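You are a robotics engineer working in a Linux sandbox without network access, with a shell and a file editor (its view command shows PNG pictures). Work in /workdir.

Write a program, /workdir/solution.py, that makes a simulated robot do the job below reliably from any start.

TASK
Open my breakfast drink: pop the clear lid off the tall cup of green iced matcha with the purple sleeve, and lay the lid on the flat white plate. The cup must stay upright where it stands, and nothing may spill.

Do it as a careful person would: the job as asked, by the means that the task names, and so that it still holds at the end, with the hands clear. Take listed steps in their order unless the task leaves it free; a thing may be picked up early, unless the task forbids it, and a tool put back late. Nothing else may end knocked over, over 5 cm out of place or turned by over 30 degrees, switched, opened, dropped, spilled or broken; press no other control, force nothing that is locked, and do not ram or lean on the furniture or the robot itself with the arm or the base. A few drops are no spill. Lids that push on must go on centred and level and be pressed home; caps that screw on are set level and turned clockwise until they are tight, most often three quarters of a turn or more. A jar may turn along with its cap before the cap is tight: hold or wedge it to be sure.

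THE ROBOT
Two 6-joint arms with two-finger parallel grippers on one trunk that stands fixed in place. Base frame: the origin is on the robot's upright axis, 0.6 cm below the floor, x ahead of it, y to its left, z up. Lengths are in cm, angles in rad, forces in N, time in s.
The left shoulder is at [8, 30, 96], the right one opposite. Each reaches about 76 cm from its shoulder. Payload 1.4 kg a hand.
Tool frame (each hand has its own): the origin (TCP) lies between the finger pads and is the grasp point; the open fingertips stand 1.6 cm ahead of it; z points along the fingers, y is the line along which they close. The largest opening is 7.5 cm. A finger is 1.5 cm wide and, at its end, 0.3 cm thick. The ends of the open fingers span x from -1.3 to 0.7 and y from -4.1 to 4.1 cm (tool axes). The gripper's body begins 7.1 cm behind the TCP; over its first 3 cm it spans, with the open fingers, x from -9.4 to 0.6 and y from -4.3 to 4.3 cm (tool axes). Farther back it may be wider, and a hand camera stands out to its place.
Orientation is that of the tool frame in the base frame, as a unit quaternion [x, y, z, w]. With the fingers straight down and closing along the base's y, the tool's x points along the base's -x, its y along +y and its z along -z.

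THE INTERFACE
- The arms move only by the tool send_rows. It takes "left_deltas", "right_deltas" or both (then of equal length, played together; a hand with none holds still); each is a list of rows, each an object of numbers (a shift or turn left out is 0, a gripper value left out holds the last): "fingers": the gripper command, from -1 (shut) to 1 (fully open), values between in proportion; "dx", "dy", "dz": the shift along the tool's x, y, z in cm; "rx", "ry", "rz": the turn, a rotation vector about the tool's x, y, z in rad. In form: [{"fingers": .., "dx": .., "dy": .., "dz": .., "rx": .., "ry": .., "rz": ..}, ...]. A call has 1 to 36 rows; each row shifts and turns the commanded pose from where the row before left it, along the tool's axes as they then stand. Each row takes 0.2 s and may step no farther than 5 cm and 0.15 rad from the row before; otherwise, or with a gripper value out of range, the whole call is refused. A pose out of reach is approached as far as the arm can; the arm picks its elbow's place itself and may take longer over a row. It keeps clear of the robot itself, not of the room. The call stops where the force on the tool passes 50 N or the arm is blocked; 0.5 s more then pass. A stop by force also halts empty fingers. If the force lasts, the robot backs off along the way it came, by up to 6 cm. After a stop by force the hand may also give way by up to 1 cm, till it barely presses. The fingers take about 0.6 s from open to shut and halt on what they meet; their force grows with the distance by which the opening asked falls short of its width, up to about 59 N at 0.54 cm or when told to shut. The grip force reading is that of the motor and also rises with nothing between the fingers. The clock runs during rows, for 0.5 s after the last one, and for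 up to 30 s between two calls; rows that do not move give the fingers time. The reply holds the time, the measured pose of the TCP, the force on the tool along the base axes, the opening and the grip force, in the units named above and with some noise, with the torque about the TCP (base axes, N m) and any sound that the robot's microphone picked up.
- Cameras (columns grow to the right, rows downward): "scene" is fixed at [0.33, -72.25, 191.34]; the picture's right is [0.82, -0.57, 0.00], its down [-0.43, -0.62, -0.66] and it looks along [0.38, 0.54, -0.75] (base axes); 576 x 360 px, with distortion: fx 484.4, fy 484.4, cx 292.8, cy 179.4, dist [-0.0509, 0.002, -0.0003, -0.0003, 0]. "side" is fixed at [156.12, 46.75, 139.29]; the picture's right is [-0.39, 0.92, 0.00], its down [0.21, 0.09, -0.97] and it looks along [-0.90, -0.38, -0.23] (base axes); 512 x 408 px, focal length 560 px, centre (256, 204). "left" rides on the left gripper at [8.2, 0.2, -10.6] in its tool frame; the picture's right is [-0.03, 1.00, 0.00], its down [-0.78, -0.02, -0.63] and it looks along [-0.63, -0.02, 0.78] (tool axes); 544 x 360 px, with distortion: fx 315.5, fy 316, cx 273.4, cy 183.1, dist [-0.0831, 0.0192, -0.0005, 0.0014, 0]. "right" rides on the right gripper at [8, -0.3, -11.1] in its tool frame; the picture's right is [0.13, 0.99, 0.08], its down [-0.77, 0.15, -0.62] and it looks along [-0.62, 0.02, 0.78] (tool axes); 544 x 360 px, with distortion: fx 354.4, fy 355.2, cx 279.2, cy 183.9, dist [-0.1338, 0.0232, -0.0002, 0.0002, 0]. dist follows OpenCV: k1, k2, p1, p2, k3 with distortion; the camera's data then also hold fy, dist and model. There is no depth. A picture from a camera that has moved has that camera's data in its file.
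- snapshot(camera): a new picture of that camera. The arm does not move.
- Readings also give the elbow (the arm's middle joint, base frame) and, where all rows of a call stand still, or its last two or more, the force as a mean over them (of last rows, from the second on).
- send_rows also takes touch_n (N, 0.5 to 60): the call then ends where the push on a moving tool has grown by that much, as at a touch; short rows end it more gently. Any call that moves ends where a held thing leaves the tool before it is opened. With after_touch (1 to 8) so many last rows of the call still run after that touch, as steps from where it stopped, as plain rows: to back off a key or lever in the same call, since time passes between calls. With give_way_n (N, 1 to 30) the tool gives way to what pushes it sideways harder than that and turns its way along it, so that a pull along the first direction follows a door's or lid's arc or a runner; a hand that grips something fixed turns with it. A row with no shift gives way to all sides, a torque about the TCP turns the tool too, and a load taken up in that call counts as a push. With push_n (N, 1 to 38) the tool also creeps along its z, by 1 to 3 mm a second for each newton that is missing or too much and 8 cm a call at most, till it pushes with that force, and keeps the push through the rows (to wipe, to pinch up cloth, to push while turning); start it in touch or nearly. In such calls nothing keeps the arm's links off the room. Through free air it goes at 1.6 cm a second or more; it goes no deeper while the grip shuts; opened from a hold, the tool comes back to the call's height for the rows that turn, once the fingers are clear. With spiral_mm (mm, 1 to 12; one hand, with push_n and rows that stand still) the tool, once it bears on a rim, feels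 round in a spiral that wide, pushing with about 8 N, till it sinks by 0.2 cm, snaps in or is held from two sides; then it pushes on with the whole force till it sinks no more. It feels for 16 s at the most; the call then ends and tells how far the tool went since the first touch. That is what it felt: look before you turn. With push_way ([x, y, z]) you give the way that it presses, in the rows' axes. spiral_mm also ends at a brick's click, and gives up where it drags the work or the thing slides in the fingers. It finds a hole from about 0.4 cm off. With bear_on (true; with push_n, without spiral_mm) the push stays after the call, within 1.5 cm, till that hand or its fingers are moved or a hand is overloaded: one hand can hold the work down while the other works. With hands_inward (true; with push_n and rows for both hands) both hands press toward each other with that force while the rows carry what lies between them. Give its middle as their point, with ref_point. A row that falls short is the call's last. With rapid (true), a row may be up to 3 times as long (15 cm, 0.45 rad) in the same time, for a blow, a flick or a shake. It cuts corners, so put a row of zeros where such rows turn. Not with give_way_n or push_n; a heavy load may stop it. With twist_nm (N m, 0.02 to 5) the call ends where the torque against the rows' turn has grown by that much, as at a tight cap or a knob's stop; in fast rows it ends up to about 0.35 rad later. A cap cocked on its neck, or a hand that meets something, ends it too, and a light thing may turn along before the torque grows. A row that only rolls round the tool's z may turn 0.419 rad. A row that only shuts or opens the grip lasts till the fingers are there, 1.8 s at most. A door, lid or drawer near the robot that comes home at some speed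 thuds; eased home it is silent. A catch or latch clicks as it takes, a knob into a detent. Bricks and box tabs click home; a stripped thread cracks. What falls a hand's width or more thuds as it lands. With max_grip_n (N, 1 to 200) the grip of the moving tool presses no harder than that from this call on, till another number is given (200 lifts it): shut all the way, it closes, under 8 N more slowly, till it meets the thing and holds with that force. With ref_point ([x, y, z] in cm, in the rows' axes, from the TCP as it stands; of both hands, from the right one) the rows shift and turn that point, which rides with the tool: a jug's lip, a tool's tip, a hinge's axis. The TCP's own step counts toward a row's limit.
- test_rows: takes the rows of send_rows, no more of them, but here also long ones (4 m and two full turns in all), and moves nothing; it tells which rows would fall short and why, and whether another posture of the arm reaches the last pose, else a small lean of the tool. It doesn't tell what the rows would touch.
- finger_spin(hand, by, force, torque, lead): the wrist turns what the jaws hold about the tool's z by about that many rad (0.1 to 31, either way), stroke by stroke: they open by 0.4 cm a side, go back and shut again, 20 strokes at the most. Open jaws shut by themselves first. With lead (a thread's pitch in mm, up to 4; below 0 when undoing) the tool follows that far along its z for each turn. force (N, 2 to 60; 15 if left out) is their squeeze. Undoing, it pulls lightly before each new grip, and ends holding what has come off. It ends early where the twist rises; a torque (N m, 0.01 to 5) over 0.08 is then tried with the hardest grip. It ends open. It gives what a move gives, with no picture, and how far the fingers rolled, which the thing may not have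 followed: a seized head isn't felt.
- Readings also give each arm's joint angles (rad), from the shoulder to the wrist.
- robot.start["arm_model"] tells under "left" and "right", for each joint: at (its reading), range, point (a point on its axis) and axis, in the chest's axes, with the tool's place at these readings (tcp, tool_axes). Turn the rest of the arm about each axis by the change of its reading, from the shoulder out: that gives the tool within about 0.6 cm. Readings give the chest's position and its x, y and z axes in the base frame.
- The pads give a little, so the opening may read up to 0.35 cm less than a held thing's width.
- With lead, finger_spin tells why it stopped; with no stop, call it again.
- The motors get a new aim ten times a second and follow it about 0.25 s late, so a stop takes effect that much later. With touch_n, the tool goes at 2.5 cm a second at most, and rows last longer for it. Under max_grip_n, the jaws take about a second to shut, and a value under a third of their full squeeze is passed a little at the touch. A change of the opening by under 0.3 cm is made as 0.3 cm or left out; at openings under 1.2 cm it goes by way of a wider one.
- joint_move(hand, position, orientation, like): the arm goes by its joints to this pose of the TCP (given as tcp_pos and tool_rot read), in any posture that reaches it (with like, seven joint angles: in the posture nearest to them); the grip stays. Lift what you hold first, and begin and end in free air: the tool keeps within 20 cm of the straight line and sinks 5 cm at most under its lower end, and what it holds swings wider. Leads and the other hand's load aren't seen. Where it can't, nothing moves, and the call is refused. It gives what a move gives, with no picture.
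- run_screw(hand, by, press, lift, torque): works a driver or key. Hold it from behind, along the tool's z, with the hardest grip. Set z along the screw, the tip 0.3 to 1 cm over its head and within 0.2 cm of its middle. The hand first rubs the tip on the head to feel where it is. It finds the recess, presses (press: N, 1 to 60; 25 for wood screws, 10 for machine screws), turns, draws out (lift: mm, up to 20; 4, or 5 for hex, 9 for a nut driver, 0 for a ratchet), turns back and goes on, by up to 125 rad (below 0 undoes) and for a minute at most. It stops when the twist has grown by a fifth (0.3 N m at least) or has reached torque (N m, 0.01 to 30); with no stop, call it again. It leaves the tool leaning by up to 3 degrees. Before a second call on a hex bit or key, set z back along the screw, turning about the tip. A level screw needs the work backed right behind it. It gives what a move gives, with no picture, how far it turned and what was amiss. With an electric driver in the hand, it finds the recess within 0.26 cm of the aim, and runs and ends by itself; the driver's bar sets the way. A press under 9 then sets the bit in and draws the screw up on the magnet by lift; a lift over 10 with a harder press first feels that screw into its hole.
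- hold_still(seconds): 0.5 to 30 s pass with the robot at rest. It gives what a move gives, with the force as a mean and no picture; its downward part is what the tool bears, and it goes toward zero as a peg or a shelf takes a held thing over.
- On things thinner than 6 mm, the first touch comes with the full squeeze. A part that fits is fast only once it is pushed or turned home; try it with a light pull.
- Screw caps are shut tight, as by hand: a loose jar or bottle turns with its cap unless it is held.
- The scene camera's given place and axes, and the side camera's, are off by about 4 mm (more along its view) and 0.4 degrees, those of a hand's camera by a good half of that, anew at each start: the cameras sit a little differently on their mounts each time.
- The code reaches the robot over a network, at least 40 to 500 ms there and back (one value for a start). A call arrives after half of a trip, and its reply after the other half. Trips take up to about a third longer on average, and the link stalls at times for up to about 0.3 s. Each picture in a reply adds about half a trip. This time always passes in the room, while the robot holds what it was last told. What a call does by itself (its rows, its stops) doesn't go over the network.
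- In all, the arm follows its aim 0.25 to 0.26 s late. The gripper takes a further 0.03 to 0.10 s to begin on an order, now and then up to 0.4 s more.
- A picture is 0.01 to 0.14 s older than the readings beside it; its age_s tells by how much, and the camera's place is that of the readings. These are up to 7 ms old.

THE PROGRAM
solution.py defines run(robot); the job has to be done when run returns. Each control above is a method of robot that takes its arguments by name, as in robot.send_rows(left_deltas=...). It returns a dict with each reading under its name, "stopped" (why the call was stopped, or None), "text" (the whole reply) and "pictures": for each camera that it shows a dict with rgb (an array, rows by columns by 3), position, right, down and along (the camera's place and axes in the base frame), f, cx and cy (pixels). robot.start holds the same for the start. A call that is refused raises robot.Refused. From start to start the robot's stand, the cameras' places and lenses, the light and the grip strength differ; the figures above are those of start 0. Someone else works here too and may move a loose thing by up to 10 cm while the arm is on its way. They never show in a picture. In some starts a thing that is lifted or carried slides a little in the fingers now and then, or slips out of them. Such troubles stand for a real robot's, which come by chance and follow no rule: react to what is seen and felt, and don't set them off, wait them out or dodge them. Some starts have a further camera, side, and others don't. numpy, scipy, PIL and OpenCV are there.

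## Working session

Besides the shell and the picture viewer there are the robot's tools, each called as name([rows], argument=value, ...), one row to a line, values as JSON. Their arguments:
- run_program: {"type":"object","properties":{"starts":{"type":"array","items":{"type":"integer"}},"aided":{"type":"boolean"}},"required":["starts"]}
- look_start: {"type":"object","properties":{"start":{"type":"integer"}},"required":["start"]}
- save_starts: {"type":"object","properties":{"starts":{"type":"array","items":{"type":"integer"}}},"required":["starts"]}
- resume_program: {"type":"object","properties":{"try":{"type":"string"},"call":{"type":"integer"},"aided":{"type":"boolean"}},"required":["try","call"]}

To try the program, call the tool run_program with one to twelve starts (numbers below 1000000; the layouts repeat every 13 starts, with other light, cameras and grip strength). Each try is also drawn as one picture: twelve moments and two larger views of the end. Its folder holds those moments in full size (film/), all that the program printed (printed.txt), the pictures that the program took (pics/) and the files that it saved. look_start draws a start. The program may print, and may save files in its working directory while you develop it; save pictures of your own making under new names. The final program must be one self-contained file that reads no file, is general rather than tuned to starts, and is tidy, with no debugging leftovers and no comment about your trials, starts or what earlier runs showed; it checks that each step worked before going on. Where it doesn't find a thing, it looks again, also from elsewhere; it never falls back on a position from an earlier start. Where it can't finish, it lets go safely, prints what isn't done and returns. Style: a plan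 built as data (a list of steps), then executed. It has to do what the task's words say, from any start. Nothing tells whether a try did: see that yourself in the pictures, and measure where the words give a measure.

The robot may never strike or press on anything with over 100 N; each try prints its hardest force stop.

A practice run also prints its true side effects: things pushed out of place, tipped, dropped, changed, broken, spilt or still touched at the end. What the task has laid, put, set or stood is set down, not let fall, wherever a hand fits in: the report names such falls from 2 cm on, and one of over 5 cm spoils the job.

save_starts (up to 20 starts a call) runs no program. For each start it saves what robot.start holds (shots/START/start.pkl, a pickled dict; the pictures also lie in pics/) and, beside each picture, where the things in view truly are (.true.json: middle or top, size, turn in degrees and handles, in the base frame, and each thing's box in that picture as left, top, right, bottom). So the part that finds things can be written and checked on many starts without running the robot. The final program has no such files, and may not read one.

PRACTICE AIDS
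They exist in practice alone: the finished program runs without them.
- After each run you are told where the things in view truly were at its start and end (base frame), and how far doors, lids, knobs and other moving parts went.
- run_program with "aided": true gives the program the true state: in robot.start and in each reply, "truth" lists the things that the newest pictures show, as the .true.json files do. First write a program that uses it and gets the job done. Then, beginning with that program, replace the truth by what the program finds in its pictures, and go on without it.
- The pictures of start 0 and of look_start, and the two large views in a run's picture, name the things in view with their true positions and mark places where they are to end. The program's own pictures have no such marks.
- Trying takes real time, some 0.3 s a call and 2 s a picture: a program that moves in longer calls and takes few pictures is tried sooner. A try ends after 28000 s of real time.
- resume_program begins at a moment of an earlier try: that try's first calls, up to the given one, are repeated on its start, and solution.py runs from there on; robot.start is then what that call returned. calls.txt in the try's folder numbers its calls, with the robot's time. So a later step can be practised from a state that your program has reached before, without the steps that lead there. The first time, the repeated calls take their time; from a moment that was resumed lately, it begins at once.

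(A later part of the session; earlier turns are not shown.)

View /workdir/v/scene0.png

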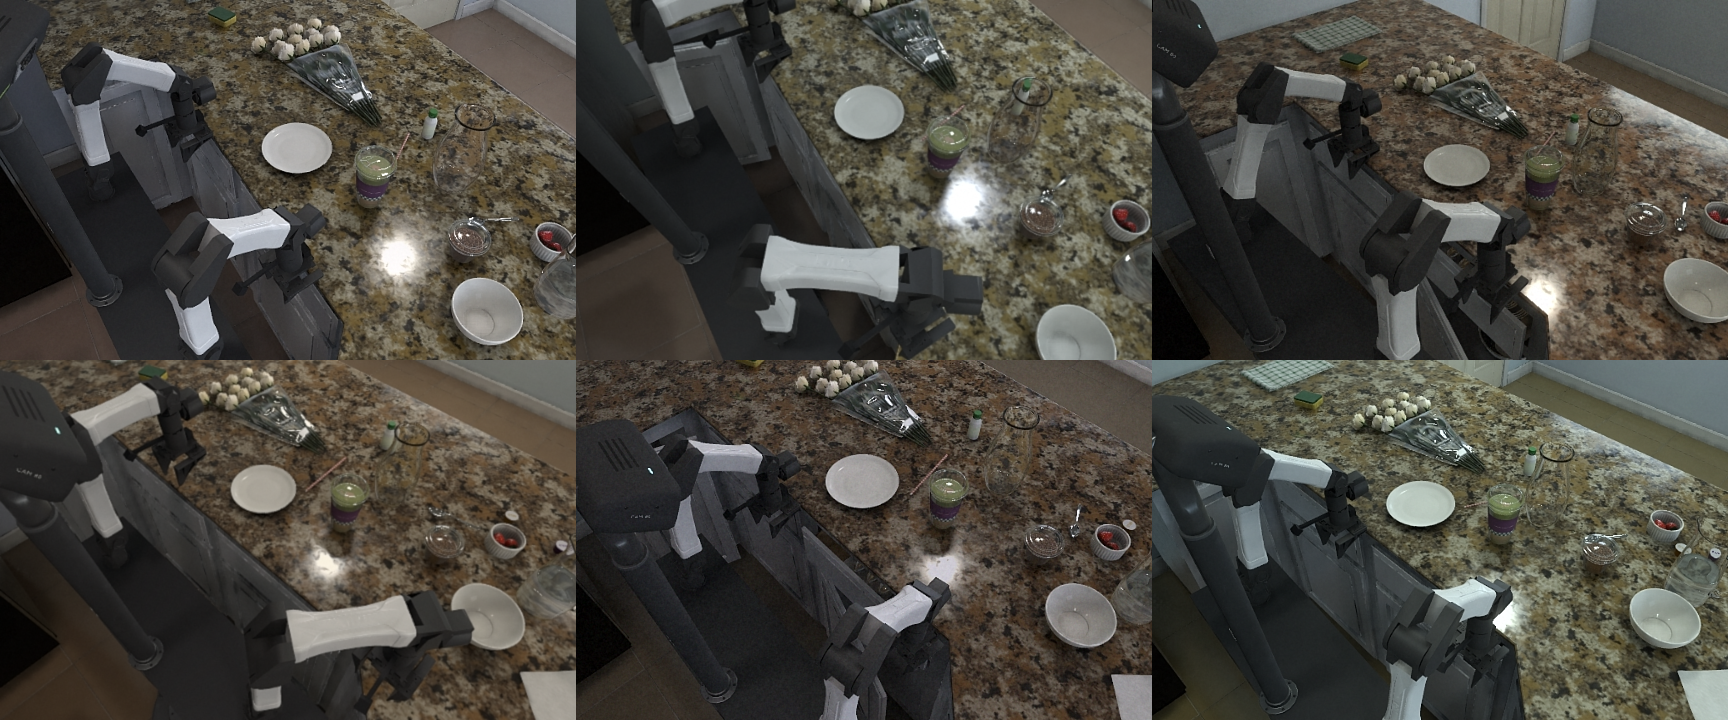

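View /workdir/v/scene1.png

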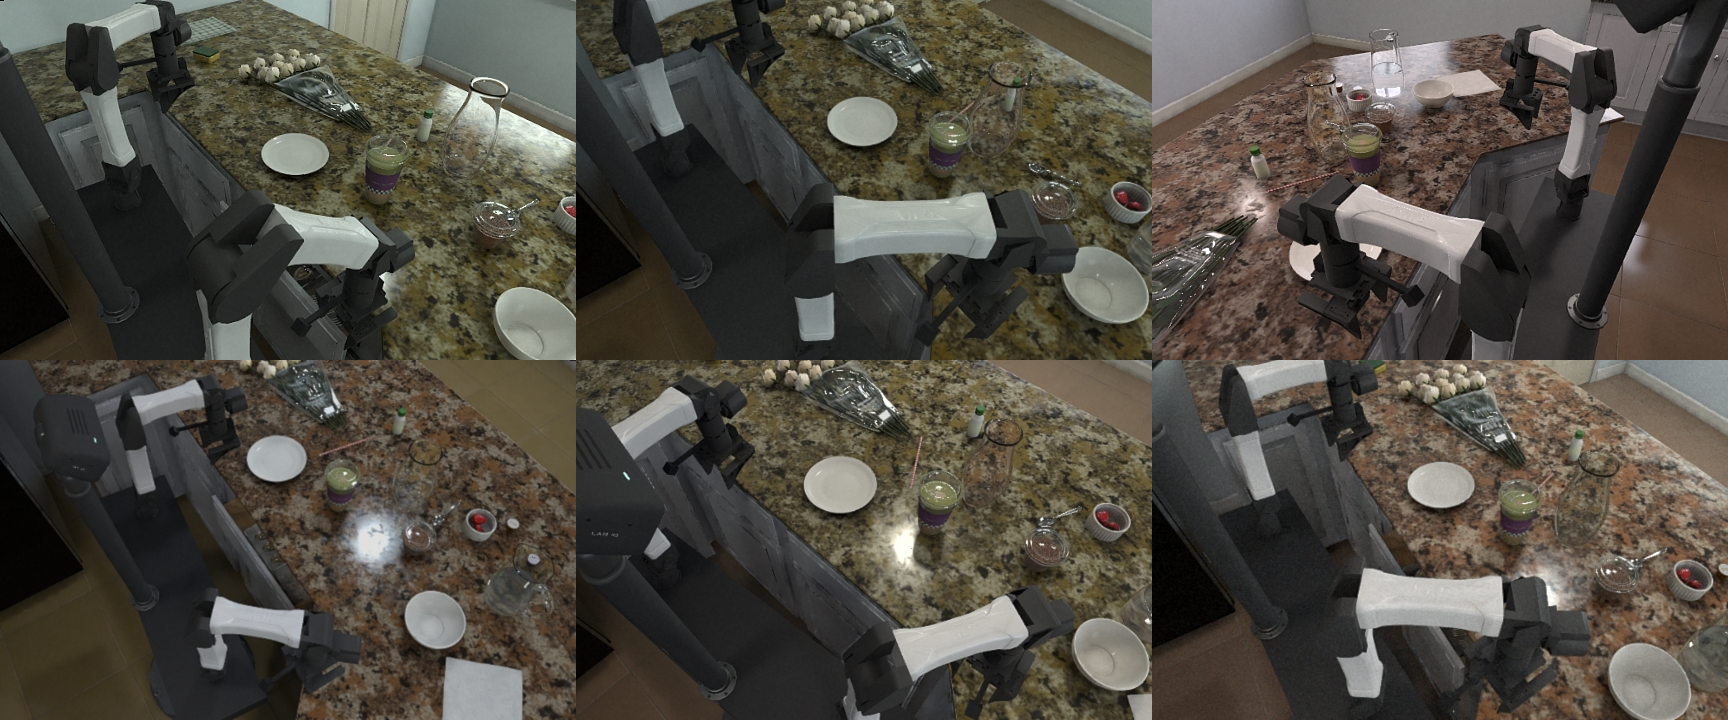

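View /workdir/v/side0.png

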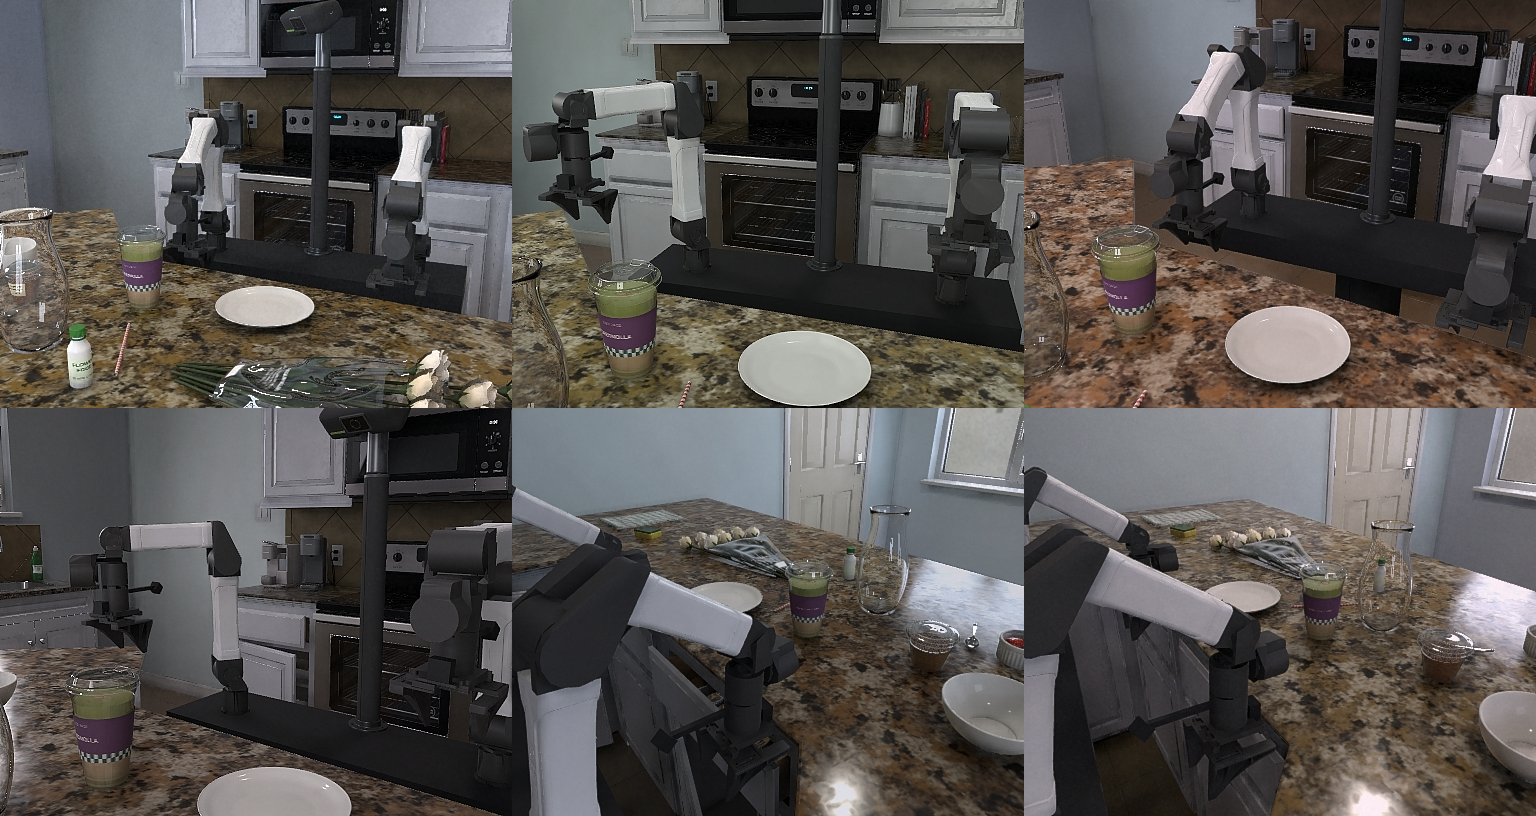

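View /workdir/v/side1.png

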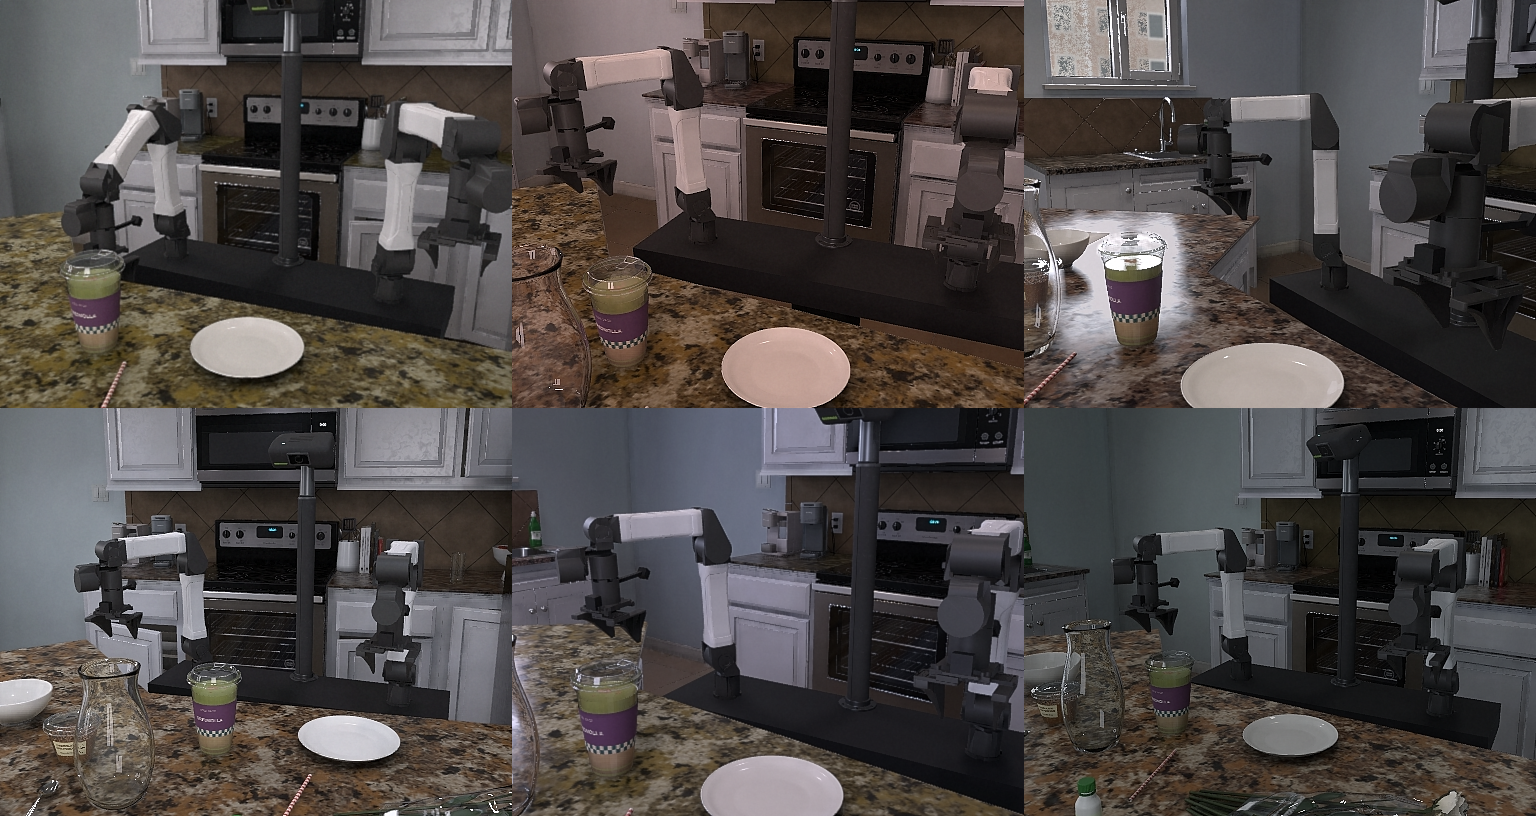

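```bash
cd /workdir; python3 -c "
import cv2,numpy as np,json
out=[]
for s in [1,3,7,8,10,13,16,19]:
    im=cv2.imread(f'shots/{s}/pics/000_side.png')
    t=[t for t in json.load(open(f'shots/{s}/pics/000_side.true.json'))['things'] if 'matcha' in t['name']][0]
    b=t['box'];cx=(b[0]+b[2])//2;cy=(b[1]+b[3])//2
    c=cv2.getRectSubPix(im,(100,140),(cx,cy-3))
    out.append(cv2.resize(c,None,fx=4.5,fy=4.5,interpolation=cv2.INTER_CUBIC))
cv2.imwrite('v/z.png',np.vstack([np.hstack(out[:4]),np.hstack(out[4:])]))
"
```

```text
(no output)
```

View /workdir/v/z.png

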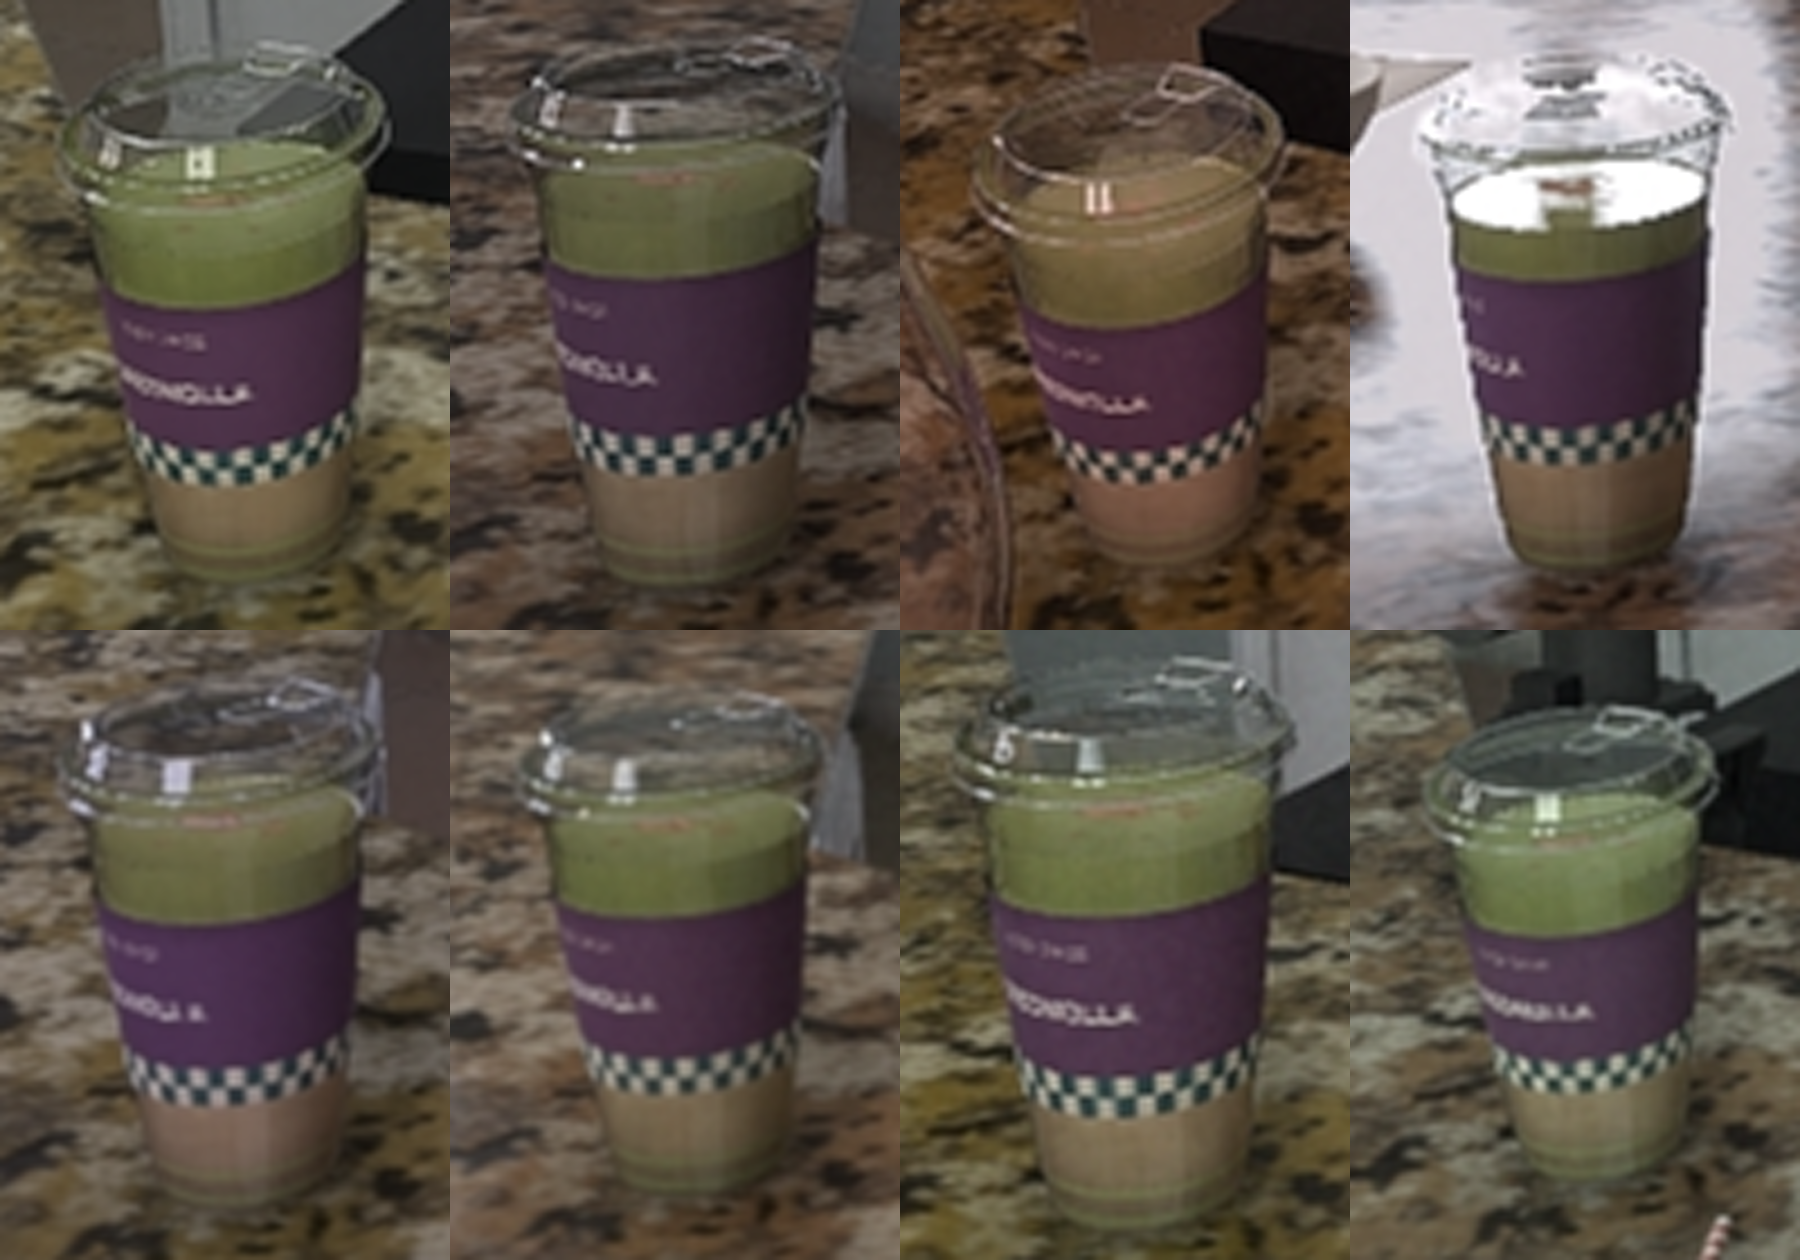

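```bash
mkdir -p /workdir/dev; cd /workdir/dev; cat > lib.py <<'E'
import numpy as np, cv2, pickle
from scipy.spatial.transform import Rotation as Rot
from scipy.optimize import least_squares
np.set_printoptions(precision=2, suppress=True, linewidth=200)
UP = np.array([0., 0., 1.])
def unit(v):
    v = np.asarray(v, float); return v / np.linalg.norm(v)
def heading(a): return np.array([np.cos(a), np.sin(a), 0.])
def tool_axes(yaw, pitch, roll=0.):
    """fingers toward yaw, pitched down; roll 0: camera below / toward the robot"""
    z = heading(yaw) * np.cos(pitch) - UP * np.sin(pitch)
    y = heading(yaw + np.pi / 2)
    return np.column_stack([np.cross(y, z), y, z]) @ Rot.from_rotvec([0, 0, roll]).as_matrix()
class Kin:
    def __init__(s, start, side):
        m = start['arm_model'][side]
        C = np.array(start['chest axes'], float).T; o = np.array(start['chest position'], float)
        s.at = np.array(m['at']); s.rng = np.array(m['range'])
        s.pt = np.array(m['point']) @ C.T + o; s.ax = np.array(m['axis']) @ C.T
        s.tcp = C @ m['tcp'] + o; s.R = C @ np.array(m['tool_axes']).T
        s.free = [i for i in range(7) if s.rng[i, 1] > s.rng[i, 0]]
    def fk(s, q, pts=False):
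        R = np.eye(3); t = np.zeros(3); P = []; A = []
        for i in s.free:
            P.append(R @ s.pt[i] + t); A.append(R @ s.ax[i])
            r = cv2.Rodrigues(unit(s.ax[i]) * (q[i] - s.at[i]))[0]
            t = t + R @ (s.pt[i] - r @ s.pt[i]); R = R @ r
        if pts: return R @ s.tcp + t, R @ s.R, np.array(P), np.array(A)
        return R @ s.tcp + t, R @ s.R
    def ik(s, p, R, q0=None):
        q = np.array(s.at if q0 is None else q0, float)
        for it in range(80):
            pp, RR, P, A = s.fk(q, True)
            e = np.r_[p - pp, 20 * Rot.from_matrix(R @ RR.T).as_rotvec()]
            if np.linalg.norm(e) < 0.01: break
            J = np.vstack([np.cross(A, pp - P).T, 20 * A.T])
            d = np.linalg.solve(J.T @ J + 0.5 * np.eye(6), J.T @ e)
            d *= min(1, 0.3 / np.abs(d).max())
            q[s.free] += d; q = np.clip(q, s.rng[:, 0], s.rng[:, 1])
        return q, np.linalg.norm(e)
E
cat > t1.py <<'E'
from lib import *
st=pickle.load(open('../shots/0/start.pkl','rb'))
K={s:Kin(st,s) for s in ['left','right']}
for cup in [(62.8,-18.2,92),(64.5,-21.2,90.5),(67.2,-3.3,92.8),(55.8,-17.3,89.4)]:
  cup=np.array(cup); print('cup',cup)
  for side in K:
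    sh=K[side].pt[0]; a=np.arctan2(*(cup-sh)[1::-1])
    for name,h,back,pit,roll in [('lid',15,6,0,1.57),('lid',15,6,20,1.57),('lid',15,6,35,1.57),('lid',15,6,50,1.57),('hold',7,2,20,0),('hold',10,3,5,0)]:
        q,e=K[side].ik(cup+UP*h-back*heading(a),tool_axes(a,np.radians(pit),roll))
        print('  ',side,name,pit,round(np.degrees(a)),q,round(e,2))
E
python3 t1.py
```

```text
cup [ 62.8 -18.2  92. ]
   left lid 0 -40 [ 0.79  0.78  0.    1.34 -0.55  1.66 -1.57] 0.0
   left lid 20 -40 [ 0.79  0.8   0.    0.98  0.14  1.65 -1.54] 0.0
   left lid 35 -40 [ 0.78  1.04  0.    0.33  0.8   1.63 -1.53] 1.48
   left lid 50 -40 [ 0.78  0.95  0.    0.45  0.97  1.62 -1.53] 6.08
   left hold 20 -40 [ 0.7   1.27  0.    0.24  0.41  1.57 -0.  ] 0.11
   left hold 5 -40 [ 0.7   0.92  0.    1.03 -0.29  1.57 -0.  ] 0.01
   right lid 0 12 [ 0.08  0.22  0.    2.21 -0.86  1.45  1.57] 0.0
   right lid 20 12 [ 0.08  0.13  0.    1.96 -0.17  1.46  1.53] 0.0
   right lid 35 12 [0.09 0.21 0.   1.65 0.33 1.48 1.5 ] 0.01
   right lid 50 12 [0.1  0.39 0.   1.22 0.84 1.5  1.49] 0.0
   right hold 20 12 [ 0.2   0.37  0.    1.82 -0.27  1.57 -0.  ] 0.0
   right hold 5 12 [ 0.2   0.3   0.    2.05 -0.68  1.57  0.  ] 0.0
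cup [ 64.5 -21.2  90.5]
   left lid 0 -41 [ 0.8   0.94  0.    1.1  -0.48  1.65 -1.57] 0.0
   left lid 20 -41 [ 0.8   1.01  0.    0.65  0.26  1.64 -1.54] 0.0
   left lid 35 -41 [ 0.79  1.2   0.    0.13  0.83  1.63 -1.53] 3.39
   left lid 50 -41 [ 0.79  1.    0.    0.45  0.9   1.61 -1.54] 7.83
   left hold 20 -41 [ 0.72  1.19  0.    0.52  0.16  1.57 -0.  ] 2.38
   left hold 5 -41 [ 0.72  1.14  0.    0.67 -0.16  1.57 -0.  ] 0.0
   right lid 0 9 [ 0.03  0.3   0.    2.19 -0.91  1.45  1.57] 0.0
   right lid 20 9 [ 0.03  0.19  0.    1.95 -0.22  1.46  1.53] 0.0
   right lid 35 9 [0.04 0.25 0.   1.65 0.28 1.48 1.51] 0.01
   right lid 50 9 [0.05 0.43 0.   1.22 0.79 1.5  1.49] 0.0
   right hold 20 9 [ 0.15  0.43  0.    1.8  -0.3   1.57 -0.  ] 0.0
   right hold 5 9 [ 0.15  0.36  0.    2.02 -0.73  1.57  0.  ] 0.0
cup [67.2 -3.3 92.8]
   left lid 0 -29 [ 0.59  0.59  0.    1.63 -0.65  1.66 -1.57] 0.0
   left lid 20 -29 [ 0.59  0.57  0.    1.33  0.02  1.66 -1.54] 0.01
   left lid 35 -29 [ 0.59  0.73  0.    0.83  0.61  1.64 -1.52] 0.01
   left lid 50 -29 [ 0.58  0.93  0.    0.38  1.11  1.62 -1.51] 3.24
   left hold 20 -29 [ 0.5   0.83  0.    1.05  0.04  1.57 -0.  ] 0.0
   left hold 5 -29 [ 0.5   0.69  0.    1.4  -0.43  1.57 -0.  ] 0.0
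   right lid 0 24 [ 0.31  0.49  0.    1.79 -0.71  1.47  1.57] 0.0
   right lid 20 24 [ 0.31  0.45  0.    1.51 -0.04  1.48  1.54] 0.0
   right lid 35 24 [0.32 0.57 0.   1.1  0.51 1.49 1.52] 0.0
   right lid 50 24 [0.32 0.92 0.   0.33 1.18 1.51 1.51] 1.3
   right hold 20 24 [ 0.41  0.69  0.    1.29 -0.06  1.57 -0.  ] 0.0
   right hold 5 24 [ 0.41  0.58  0.    1.58 -0.51  1.57  0.  ] 0.0
cup [ 55.8 -17.3  89.4]
   left lid 0 -44 [ 0.85  0.62  0.    1.74 -0.79  1.67 -1.57] 0.0
   left lid 20 -44 [ 0.85  0.55  0.    1.5  -0.12  1.66 -1.54] 0.0
   left lid 35 -44 [ 0.85  0.65  0.    1.11  0.42  1.64 -1.52] 0.0
   left lid 50 -44 [ 0.84  1.08  0.    0.16  1.2   1.62 -1.51] 1.13
   left hold 20 -44 [ 0.76  0.8   0.    1.23 -0.11  1.57 -0.  ] 0.01
   left hold 5 -44 [ 0.76  0.7   0.    1.52 -0.57  1.57 -0.  ] 0.0
   right lid 0 14 [ 0.1   0.07  0.    2.53 -1.03  1.42  1.57] 0.0
   right lid 20 14 [ 0.1  -0.08  0.    2.29 -0.28  1.43  1.52] 0.0
   right lid 35 14 [ 0.11 -0.03  0.    2.01  0.21  1.46  1.49] 0.0
   right lid 50 14 [0.12 0.12 0.   1.67 0.66 1.49 1.47] 0.0
   right hold 20 14 [ 0.25  0.18  0.    2.18 -0.44  1.57 -0.  ] 0.0
   right hold 5 14 [ 0.25  0.14  0.    2.38 -0.85  1.57 -0.  ] 0.0
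```

```bash
cd /workdir/dev; cat > arm.py <<'E'
class Arm:
    def __init__(s, robot, side):
        s.robot = robot; s.side = side
        if 'arm_model' in robot.start: s.kin = Kin(robot.start, side)
        s.read(robot.start); s.cp = s.p.copy(); s.cR = s.R.copy()
    def read(s, r):
        n = s.side
        s.p = np.array(r[n + '_tcp_pos'], float); s.R = Rot.from_quat(r[n + '_tool_rot']).as_matrix()
        s.q = np.array(r[n + '_joint angles']); s.F = np.array(r[n + '_ft_force']); s.w = r[n + '_gripper_width']; s.gf = r[n + '_grip_force']; s.last = r
    def rows(s, p, R, step=4., turn=.14, fingers=None, n=None):
        rv = Rot.from_matrix(s.cR.T @ R).as_rotvec()
        n = n or max(1, int(np.ceil(max(np.linalg.norm(p - s.cp) / step, np.linalg.norm(rv) / turn))))
        out = []; Rc = s.cR
        for i in range(n):
            d = Rc.T @ (p - s.cp) / n
            row = dict(zip(['dx', 'dy', 'dz', 'rx', 'ry', 'rz'], map(float, np.r_[d, rv / n])))
            if fingers is not None: row['fingers'] = fingers
            out.append(row); Rc = Rc @ Rot.from_rotvec(rv / n).as_matrix()
        return out
    def go(s, p=None, R=None, step=4., turn=.14, fingers=None, n=None, tag='', **kw):
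        p = s.cp if p is None else np.array(p, float); R = s.cR if R is None else R
        rows = s.rows(p, R, step, turn, fingers, n)
        for i in range(0, len(rows), 36):
            r = s.robot.send_rows(**{s.side + '_deltas': rows[i:i + 36]}, **kw)
        s.cp = p.copy(); s.cR = R.copy(); s.read(r); s.log(tag)
        return r
    def log(s, tag):
        r = s.last
        print(f"{r['time']:.1f} {s.side} {tag} p{s.p} err{s.p - s.cp} rot{np.degrees(Rot.from_matrix(s.R @ s.cR.T).as_rotvec())} F{s.F} w{s.w} g{s.gf} {r['stopped'] or ''}", list(r.get('pictures', {})))
def truth(r):
    return {t['name']: t for t in r.get('truth', [])}
def opening(w): return float(np.clip(w / 3.75 - 1, -1, 1))
E
cat > e1.py <<'E'
def run(robot):
    T = truth(robot.start); print(robot.start['truth'][:1])
    cup = np.array(T['iced matcha cup']['centre']); cup[2] = T['iced matcha cup']['foot_top_z'][0]
    L, R = Arm(robot, 'left'), Arm(robot, 'right')
    for A in (L, R):
        r = A.go([A.p[0], A.p[1], 112], tag='up')
    print(r['text'])
    R.go(tag='zero'); R.go(tag='zero'); R.go(tag='zero')
    a = np.arctan2(cup[1] + 30, cup[0] - 6); b = np.arctan2(cup[1] - 30, cup[0] - 6)
    R.go(cup + UP * 15 - 14 * heading(a), tool_axes(a, 0, np.pi / 2), tag='lid')
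    r = robot.snapshot(camera='right'); print(r['text'], r.get('truth'))
    R.go(cup + UP * 15 - 9 * heading(a), tag='lid', fingers=opening(3))
    robot.snapshot(camera='right')
    L.go(cup + UP * 15 - 22 * heading(b), tool_axes(b, 0, -np.pi / 2), tag='lid')
    robot.snapshot(camera='left'); robot.snapshot(camera='side'); robot.snapshot(camera='scene')
    L.go(cup + UP * 15 - 12 * heading(b), tool_axes(b, 0.3, 0), tag='lid')
    robot.snapshot(camera='left'); robot.snapshot(camera='right'); robot.snapshot(camera='side'); robot.snapshot(camera='scene')
E
cat lib.py arm.py e1.py > ../solution.py
```

```text
(no output)
```

run_program(starts=[13], aided=true)

```text
start 13: the program ran to its end; ended at 22 s after 18 calls; force stops 0; side effects: none; picture: runs/002_start13/film.png
truly, at the start (base frame, cm): iced matcha cup middle [62.8, -18.2, 99.5], turned 86.0 degrees; cutlery drawer middle [57.8, -13.4, 74.7], slid to 0.0 (shut 0.0, open 38.0); side plate middle [57.5, 7.2, 92.9], turned 86.0 degrees; towel drawer middle [61.7, 43.5, 74.7], slid to 0.0 (shut 0.0, open 38.0); sip lid middle [62.8, -18.2, 107.3], turned 86.0 degrees
truly, at the end (base frame, cm): iced matcha cup middle [62.8, -18.2, 99.5], turned 86.0 degrees; sip lid middle [62.8, -18.2, 107.3], turned 86.0 degrees; side plate middle [59.8, 7.0, 92.9], turned 91.0 degrees; cutlery drawer middle [57.8, -13.4, 74.7], slid to 0.0 (shut 0.0, open 38.0); paper straw middle [81.2, -10.4, 92.2], turned -151.0 degrees; pudding lid middle [70.6, -43.8, 99.3], turned 101.0 degrees; chia pudding cup middle [70.6, -43.8, 95.7], turned 101.0 degrees; glass vase middle [85.5, -26.3, 104.0], turned 38.0 degrees; teaspoon middle [84.3, -41.9, 92.6], turned 153.0 degrees; cereal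 bowl middle [59.8, -58.4, 95.6], turned 82.0 degrees; flower food bottle middle [93.3, -9.4, 96.6], turned 155.0 degrees; green cap middle [93.3, -9.4, 101.0], turned 155.0 degrees
truly, parts that move: cutlery drawer slides from 0 (shut) to 380 (open) mm: 0 at the start, 0 to 0 on the way, 0 at the end; towel drawer slides from 0 (shut) to 380 (open) mm: 0 at the start, 0 to 0 on the way, 0 at the end
96.0]
chest axes: [[1.0, 0.0, 0.0], [0.0, 1.0, 0.0], [0.0, 0.0, 1.0]]
4.0 right zero p[ 29.61 -24.63 103.27] err[-0.2  -0.11 -8.73] rot[ 0.   -0.11 -0.  ] F[-2.7 -1.5 -2.2] w7.49 g0.1  []
5.0 right zero p[ 29.61 -24.63 103.27] err[-0.2  -0.11 -8.73] rot[ 0.   -0.11 -0.  ] F[-3.4 -0.5 -2.5] w7.49 g0.1  []
6.0 right zero p[ 29.61 -24.63 103.27] err[-0.2  -0.11 -8.73] rot[ 0.   -0.11 -0.  ] F[-3.9  0.5 -2.2] w7.49 g0.1  []
10.0 right lid p[ 49.18 -21.16  98.67] err[ 0.09 -0.11 -8.33] rot[-0.19 -0.37 -0.03] F[ 0.1 -1.8  4.4] w7.49 g0.0  []
taken [{'name': 'iced matcha cup', 'centre': [62.8, -18.2, 99.5], 'size': [9.5, 9.3, 15.0], 'yaw': 86.0, 'tilt': 0, 'foot_top_z': [92.0, 107.0]}, {'name': 'sip lid', 'centre': [62.8, -18.2, 107.3], 'size': [10.5, 10.5, 1.8], 'yaw': 86.0, 'tilt': 0, 'foot_top_z': [106.4, 108.2]}, {'name': 'cutlery drawer', 'centre': [57.8, -13.4, 74.7], 'handles': [[39.7, -12.1, 69.2]], 'moves': 'slides', 'axis': [-1.0, 0.07, 0.0], 'now': 0.0, 'shut_open': [0.0, 38.0]}, {'name': 'side plate', 'centre': [57.5, 7.2, 92.9], 'size': [20.2, 19.8, 1.9], 'yaw': 86.0, 'tilt': 0, 'foot_top_z': [92.0, 93.9]}, {'name': 'pudding lid', 'centre': [70.6, -43.8, 99.3], 'size': [10.1, 10.1, 1.2], 'yaw': 101.0, 'tilt': 0, 'foot_top_z': [98.7, 99.9]}, {'name': 'chia pudding cup', 'centre': [70.6, -43.8, 95.7], 'size': [9.1, 8.9, 7.4], 'yaw': 101.0, 'tilt': 0, 'foot_top_z': [92.0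, 99.3]}, {'name': 'paper straw', 'centre': [81.2, -10.4, 92.2], 'size': [18.6, 0.6, 0.6], 'yaw': -151.0, 'tilt': 23, 'foot_top_z': [91.9, 92.6]}, {'name': 'glass vase', 'centre': [85.5, -26.3, 104.0], 'size': [13.0, 12.6, 24.1], 'yaw': 38.0, 'tilt': 0, 'foot_top_z': [92.0, 116.1]}, {'name': 'cereal bowl', 'centre': [59.8, -58.4, 95.6], 'size': [14.7, 14.4, 7.3], 'yaw': 82.0, 'tilt': 0, 'foot_top_z': [92.0, 99.3]}, {'name': 'teaspoon', 'centre': [84.3, -41.9, 92.6], 'size': [14.5, 3.0, 1.4], 'yaw': 153.0, 'tilt': 0, 'foot_top_z': [92.0, 93.3], 'handles': [[86.1, -42.8, 92.6]]}, {'name': 'towel drawer', 'centre': [61.7, 43.5, 74.7], 'handles': [[43.6, 44.7, 69.2]], 'moves': 'slides', 'axis': [-1.0, 0.07, 0.0], 'now': 0.0, 'shut_open': [0.0, 38.0]}]
11.6 right lid p[ 53.69 -20.12  98.29] err[-0.3  -0.09 -8.71] rot[-0.12 -0.53  0.26] F[-5.4 -1.1  1.6] w3.04 g0.0  []
15.4 left lid p[45.98 -3.77 98.88] err[-0.05  0.2  -8.12] rot[ 0.5  -0.12  0.  ] F[-3.9  4.1  4.1] w7.49 g0.1  []
19.8 left lid p[53.64 -9.98 98.99] err[-0.01  0.46 -8.01] rot[-0.62 -0.5  -0.1 ] F[-7.1  6.7 -1. ] w7.49 g0.1  []
```

```bash
cd /workdir; head -40 runs/002_start13/printed.txt | cut -c1-400; cat runs/002_start13/calls.txt | cut -c1-250; ls runs/002_start13/*
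```

```text
[{'name': 'iced matcha cup', 'centre': [62.8, -18.2, 99.5], 'size': [9.5, 9.3, 15.0], 'yaw': 86.0, 'tilt': 0, 'foot_top_z': [92.0, 107.0]}]
1.5 left up p[ 30.41  30.05 103.17] err[-0.19  0.07 -8.83] rot[0.   0.34 0.  ] F[-2.7 -0.3 -3.4] w7.49 g0.1  []
3.1 right up p[ 29.61 -24.63 103.27] err[-0.2  -0.11 -8.73] rot[ 0.   -0.11 -0.  ] F[-4.3  0.3 -3.6] w7.49 g0.0  []
time: 3.1
left_tcp_pos: [30.4, 30.05, 103.28]
left_tool_rot: [0.005, 1.0, 0.003, 0.0]
left_ft_force: [-2.0, 0.1, -2.0]
left_torque: [0.01, -0.03, 0.02]
left_gripper_width: 7.49
left_grip_force: 0.0
left_joint angles: [0.003, 0.079, 0.0, 1.532, 1.531, 1.576, -0.007]
left_elbow: [10.1, 30.0, 122.29]
right_tcp_pos: [29.61, -24.63, 103.27]
right_tool_rot: [-0.001, 1.0, 0.001, -0.002]
right_ft_force: [-4.3, 0.3, -3.6]
right_torque: [-0.01, -0.04, 0.0]
right_gripper_width: 7.49
right_grip_force: 0.0
right_joint angles: [0.188, 0.072, 0.0, 1.543, 1.531, 1.569, 0.185]
right_elbow: [9.81, -29.31, 122.31]
right hand out of reach, approached as far as the arm can: row 4 (row 4: joint 4 at its end (1 is at the shoulder); short by 0.9 cm and 0.0 rad)
right joints allow a turn about the tool's z of: [1.745, -2.094]
chest position: [0.0, 0.01, 96.0]
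chest axes: [[1.0, 0.0, 0.0], [0.0, 1.0, 0.0], [0.0, 0.0, 1.0]]
4.0 right zero p[ 29.61 -24.63 103.27] err[-0.2  -0.11 -8.73] rot[ 0.   -0.11 -0.  ] F[-2.7 -1.5 -2.2] w7.49 g0.1  []
5.0 right zero p[ 29.61 -24.63 103.27] err[-0.2  -0.11 -8.73] rot[ 0.   -0.11 -0.  ] F[-3.4 -0.5 -2.5] w7.49 g0.1  []
6.0 right zero p[ 29.61 -24.63 103.27] err[-0.2  -0.11 -8.73] rot[ 0.   -0.11 -0.  ] F[-3.9  0.5 -2.2] w7.49 g0.1  []
10.0 right lid p[ 49.18 -21.16  98.67] err[ 0.09 -0.11 -8.33] rot[-0.19 -0.37 -0.03] F[ 0.1 -1.8  4.4] w7.49 g0.0  []
taken [{'name': 'iced matcha cup', 'centre': [62.8, -18.2, 99.5], 'size': [9.5, 9.3, 15.0], 'yaw': 86.0, 'tilt': 0, 'foot_top_z': [92.0, 107.0]}, {'name': 'sip lid', 'centre': [62.8, -18.2, 107.3], 'size': [10.5, 10.5, 1.8], 'yaw': 86.0, 'tilt': 0, 'foot_top_z': [106.4, 108.2]}, {'name': 'cutlery drawer', 'centre': [57.8, -13.4, 74.7], 'handles': [[39.7, -12.1, 69.2]], 'moves': 'slides', 'axis': [
11.6 right lid p[ 53.69 -20.12  98.29] err[-0.3  -0.09 -8.71] rot[-0.12 -0.53  0.26] F[-5.4 -1.1  1.6] w3.04 g0.0  []
15.4 left lid p[45.98 -3.77 98.88] err[-0.05  0.2  -8.12] rot[ 0.5  -0.12  0.  ] F[-3.9  4.1  4.1] w7.49 g0.1  []
19.8 left lid p[53.64 -9.98 98.99] err[-0.01  0.46 -8.01] rot[-0.62 -0.5  -0.1 ] F[-7.1  6.7 -1. ] w7.49 g0.1  []
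1 1.5 s send_rows
2 3.1 s send_rows
3 4.0 s send_rows
4 5.0 s send_rows
5 6.0 s send_rows
6 10.0 s send_rows
7 10.2 s snapshot
8 11.6 s send_rows
9 11.8 s snapshot
10 15.4 s send_rows
11 15.6 s snapshot
12 16.1 s snapshot
13 16.5 s snapshot
14 19.8 s send_rows
15 20.1 s snapshot
16 20.5 s snapshot
17 20.9 s snapshot
18 21.3 s snapshot
runs/002_start13/calls.txt
runs/002_start13/film.png
runs/002_start13/printed.txt
runs/002_start13/solution.py

runs/002_start13/film:
00_0s.png
01_5s.png
02_5s.png
03_10s.png
04_10s.png
05_15s.png
06_15s.png
07_16s.png
08_16s.png
09_21s.png
10_21s.png
11_22s.png

runs/002_start13/pics:
000_left.json
000_left.png
000_right.json
000_right.png
000_scene.json
000_scene.png
000_side.json
000_side.png
008_right.json
008_right.png
011_right.json
011_right.png
014_left.json
014_left.png
015_side.json
015_side.png
016_scene.json
016_scene.png
018_left.json
018_left.png
019_right.json
019_right.png
020_side.json
020_side.png
021_scene.json
021_scene.png
```

View /workdir/runs/002_start13/film.png

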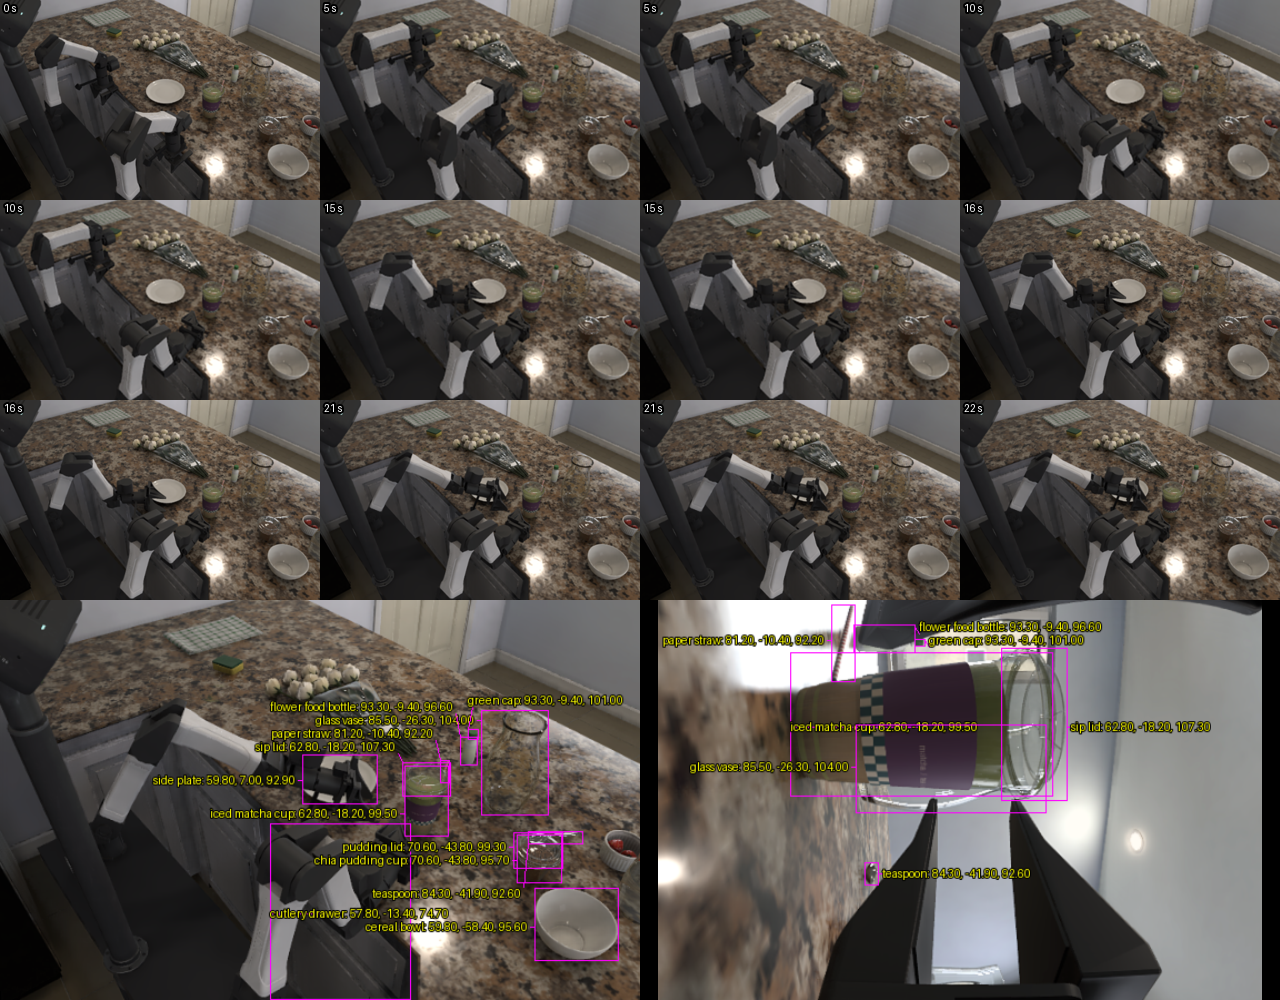

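```bash
cd /workdir/dev; sed -i "s/, list(r.get('pictures', {})))/, [l for l in r['text'].split('\\\\n') if not l.startswith(('left_','right_','time','chest')) and 'joints allow' not in l] or '')/" arm.py; tail -5 arm.py; cat > e1.py <<'E'
def rise(A):
    if A.p[2] < 100: A.go([A.p[0], A.p[1], 100], tag='up')
    y = 30 if A.side == 'left' else -30
    A.go([38, y, 116], tool_axes(0, 0.6), tag='ready')
def run(robot):
    T = truth(robot.start)
    cup = np.array(T['iced matcha cup']['centre']); cup[2] = T['iced matcha cup']['foot_top_z'][0]
    L, R = Arm(robot, 'left'), Arm(robot, 'right')
    rise(L); rise(R)
    a = np.arctan2(cup[1] + 30, cup[0] - 6); b = np.arctan2(cup[1] - 30, cup[0] - 6)
    R.go(cup + UP * 15 - 14 * heading(a), tool_axes(a, 0, np.pi / 2), tag='lid')
    r = robot.snapshot(camera='right')
    for i in range(8): R.go(R.cp + UP * .2, tag='u')
    for i in range(8): R.go(R.cp - UP * .2, tag='d')
    for i in range(5): R.go(R.cp + heading(a) * .2, tag='f')
    for i in range(5): R.go(R.cp + heading(a+1.57) * .2, tag='l')
    R.go(cup + UP * 15 - 8 * heading(a), tag='lid', fingers=opening(3))
    robot.snapshot(camera='right')
    L.go(cup + UP * 15 - 9 * heading(b), tool_axes(b, 0, np.pi / 2), tag='lid')
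    robot.snapshot(camera='left'); robot.snapshot(camera='side'); robot.snapshot(camera='scene')
    L.go(cup + UP * 15 - 19 * heading(b), tag='lid')
    L.go(cup + UP * 22 - 15 * heading(b), tool_axes(b, 0, 0), tag='lid')
    R.go(cup + UP * 15 - 20 * heading(a), tool_axes(a+.8, 0, np.pi / 2), tag='lid')
    L.go(cup + UP * 24 - 3 * heading(b), tool_axes(b, 0.1, 0), tag='lid')
    robot.snapshot(camera='left'); robot.snapshot(camera='right'); robot.snapshot(camera='side'); robot.snapshot(camera='scene')
E
cat lib.py arm.py e1.py > ../solution.py
```

```text
        r = s.last
        print(f"{r['time']:.1f} {s.side} {tag} p{s.p} err{s.p - s.cp} rot{np.degrees(Rot.from_matrix(s.R @ s.cR.T).as_rotvec())} F{s.F} w{s.w} g{s.gf} {r['stopped'] or ''}", [l for l in r['text'].split('\n') if not l.startswith(('left_','right_','time','chest')) and 'joints allow' not in l] or '')
def truth(r):
    return {t['name']: t for t in r.get('truth', [])}
def opening(w): return float(np.clip(w / 3.75 - 1, -1, 1))
```

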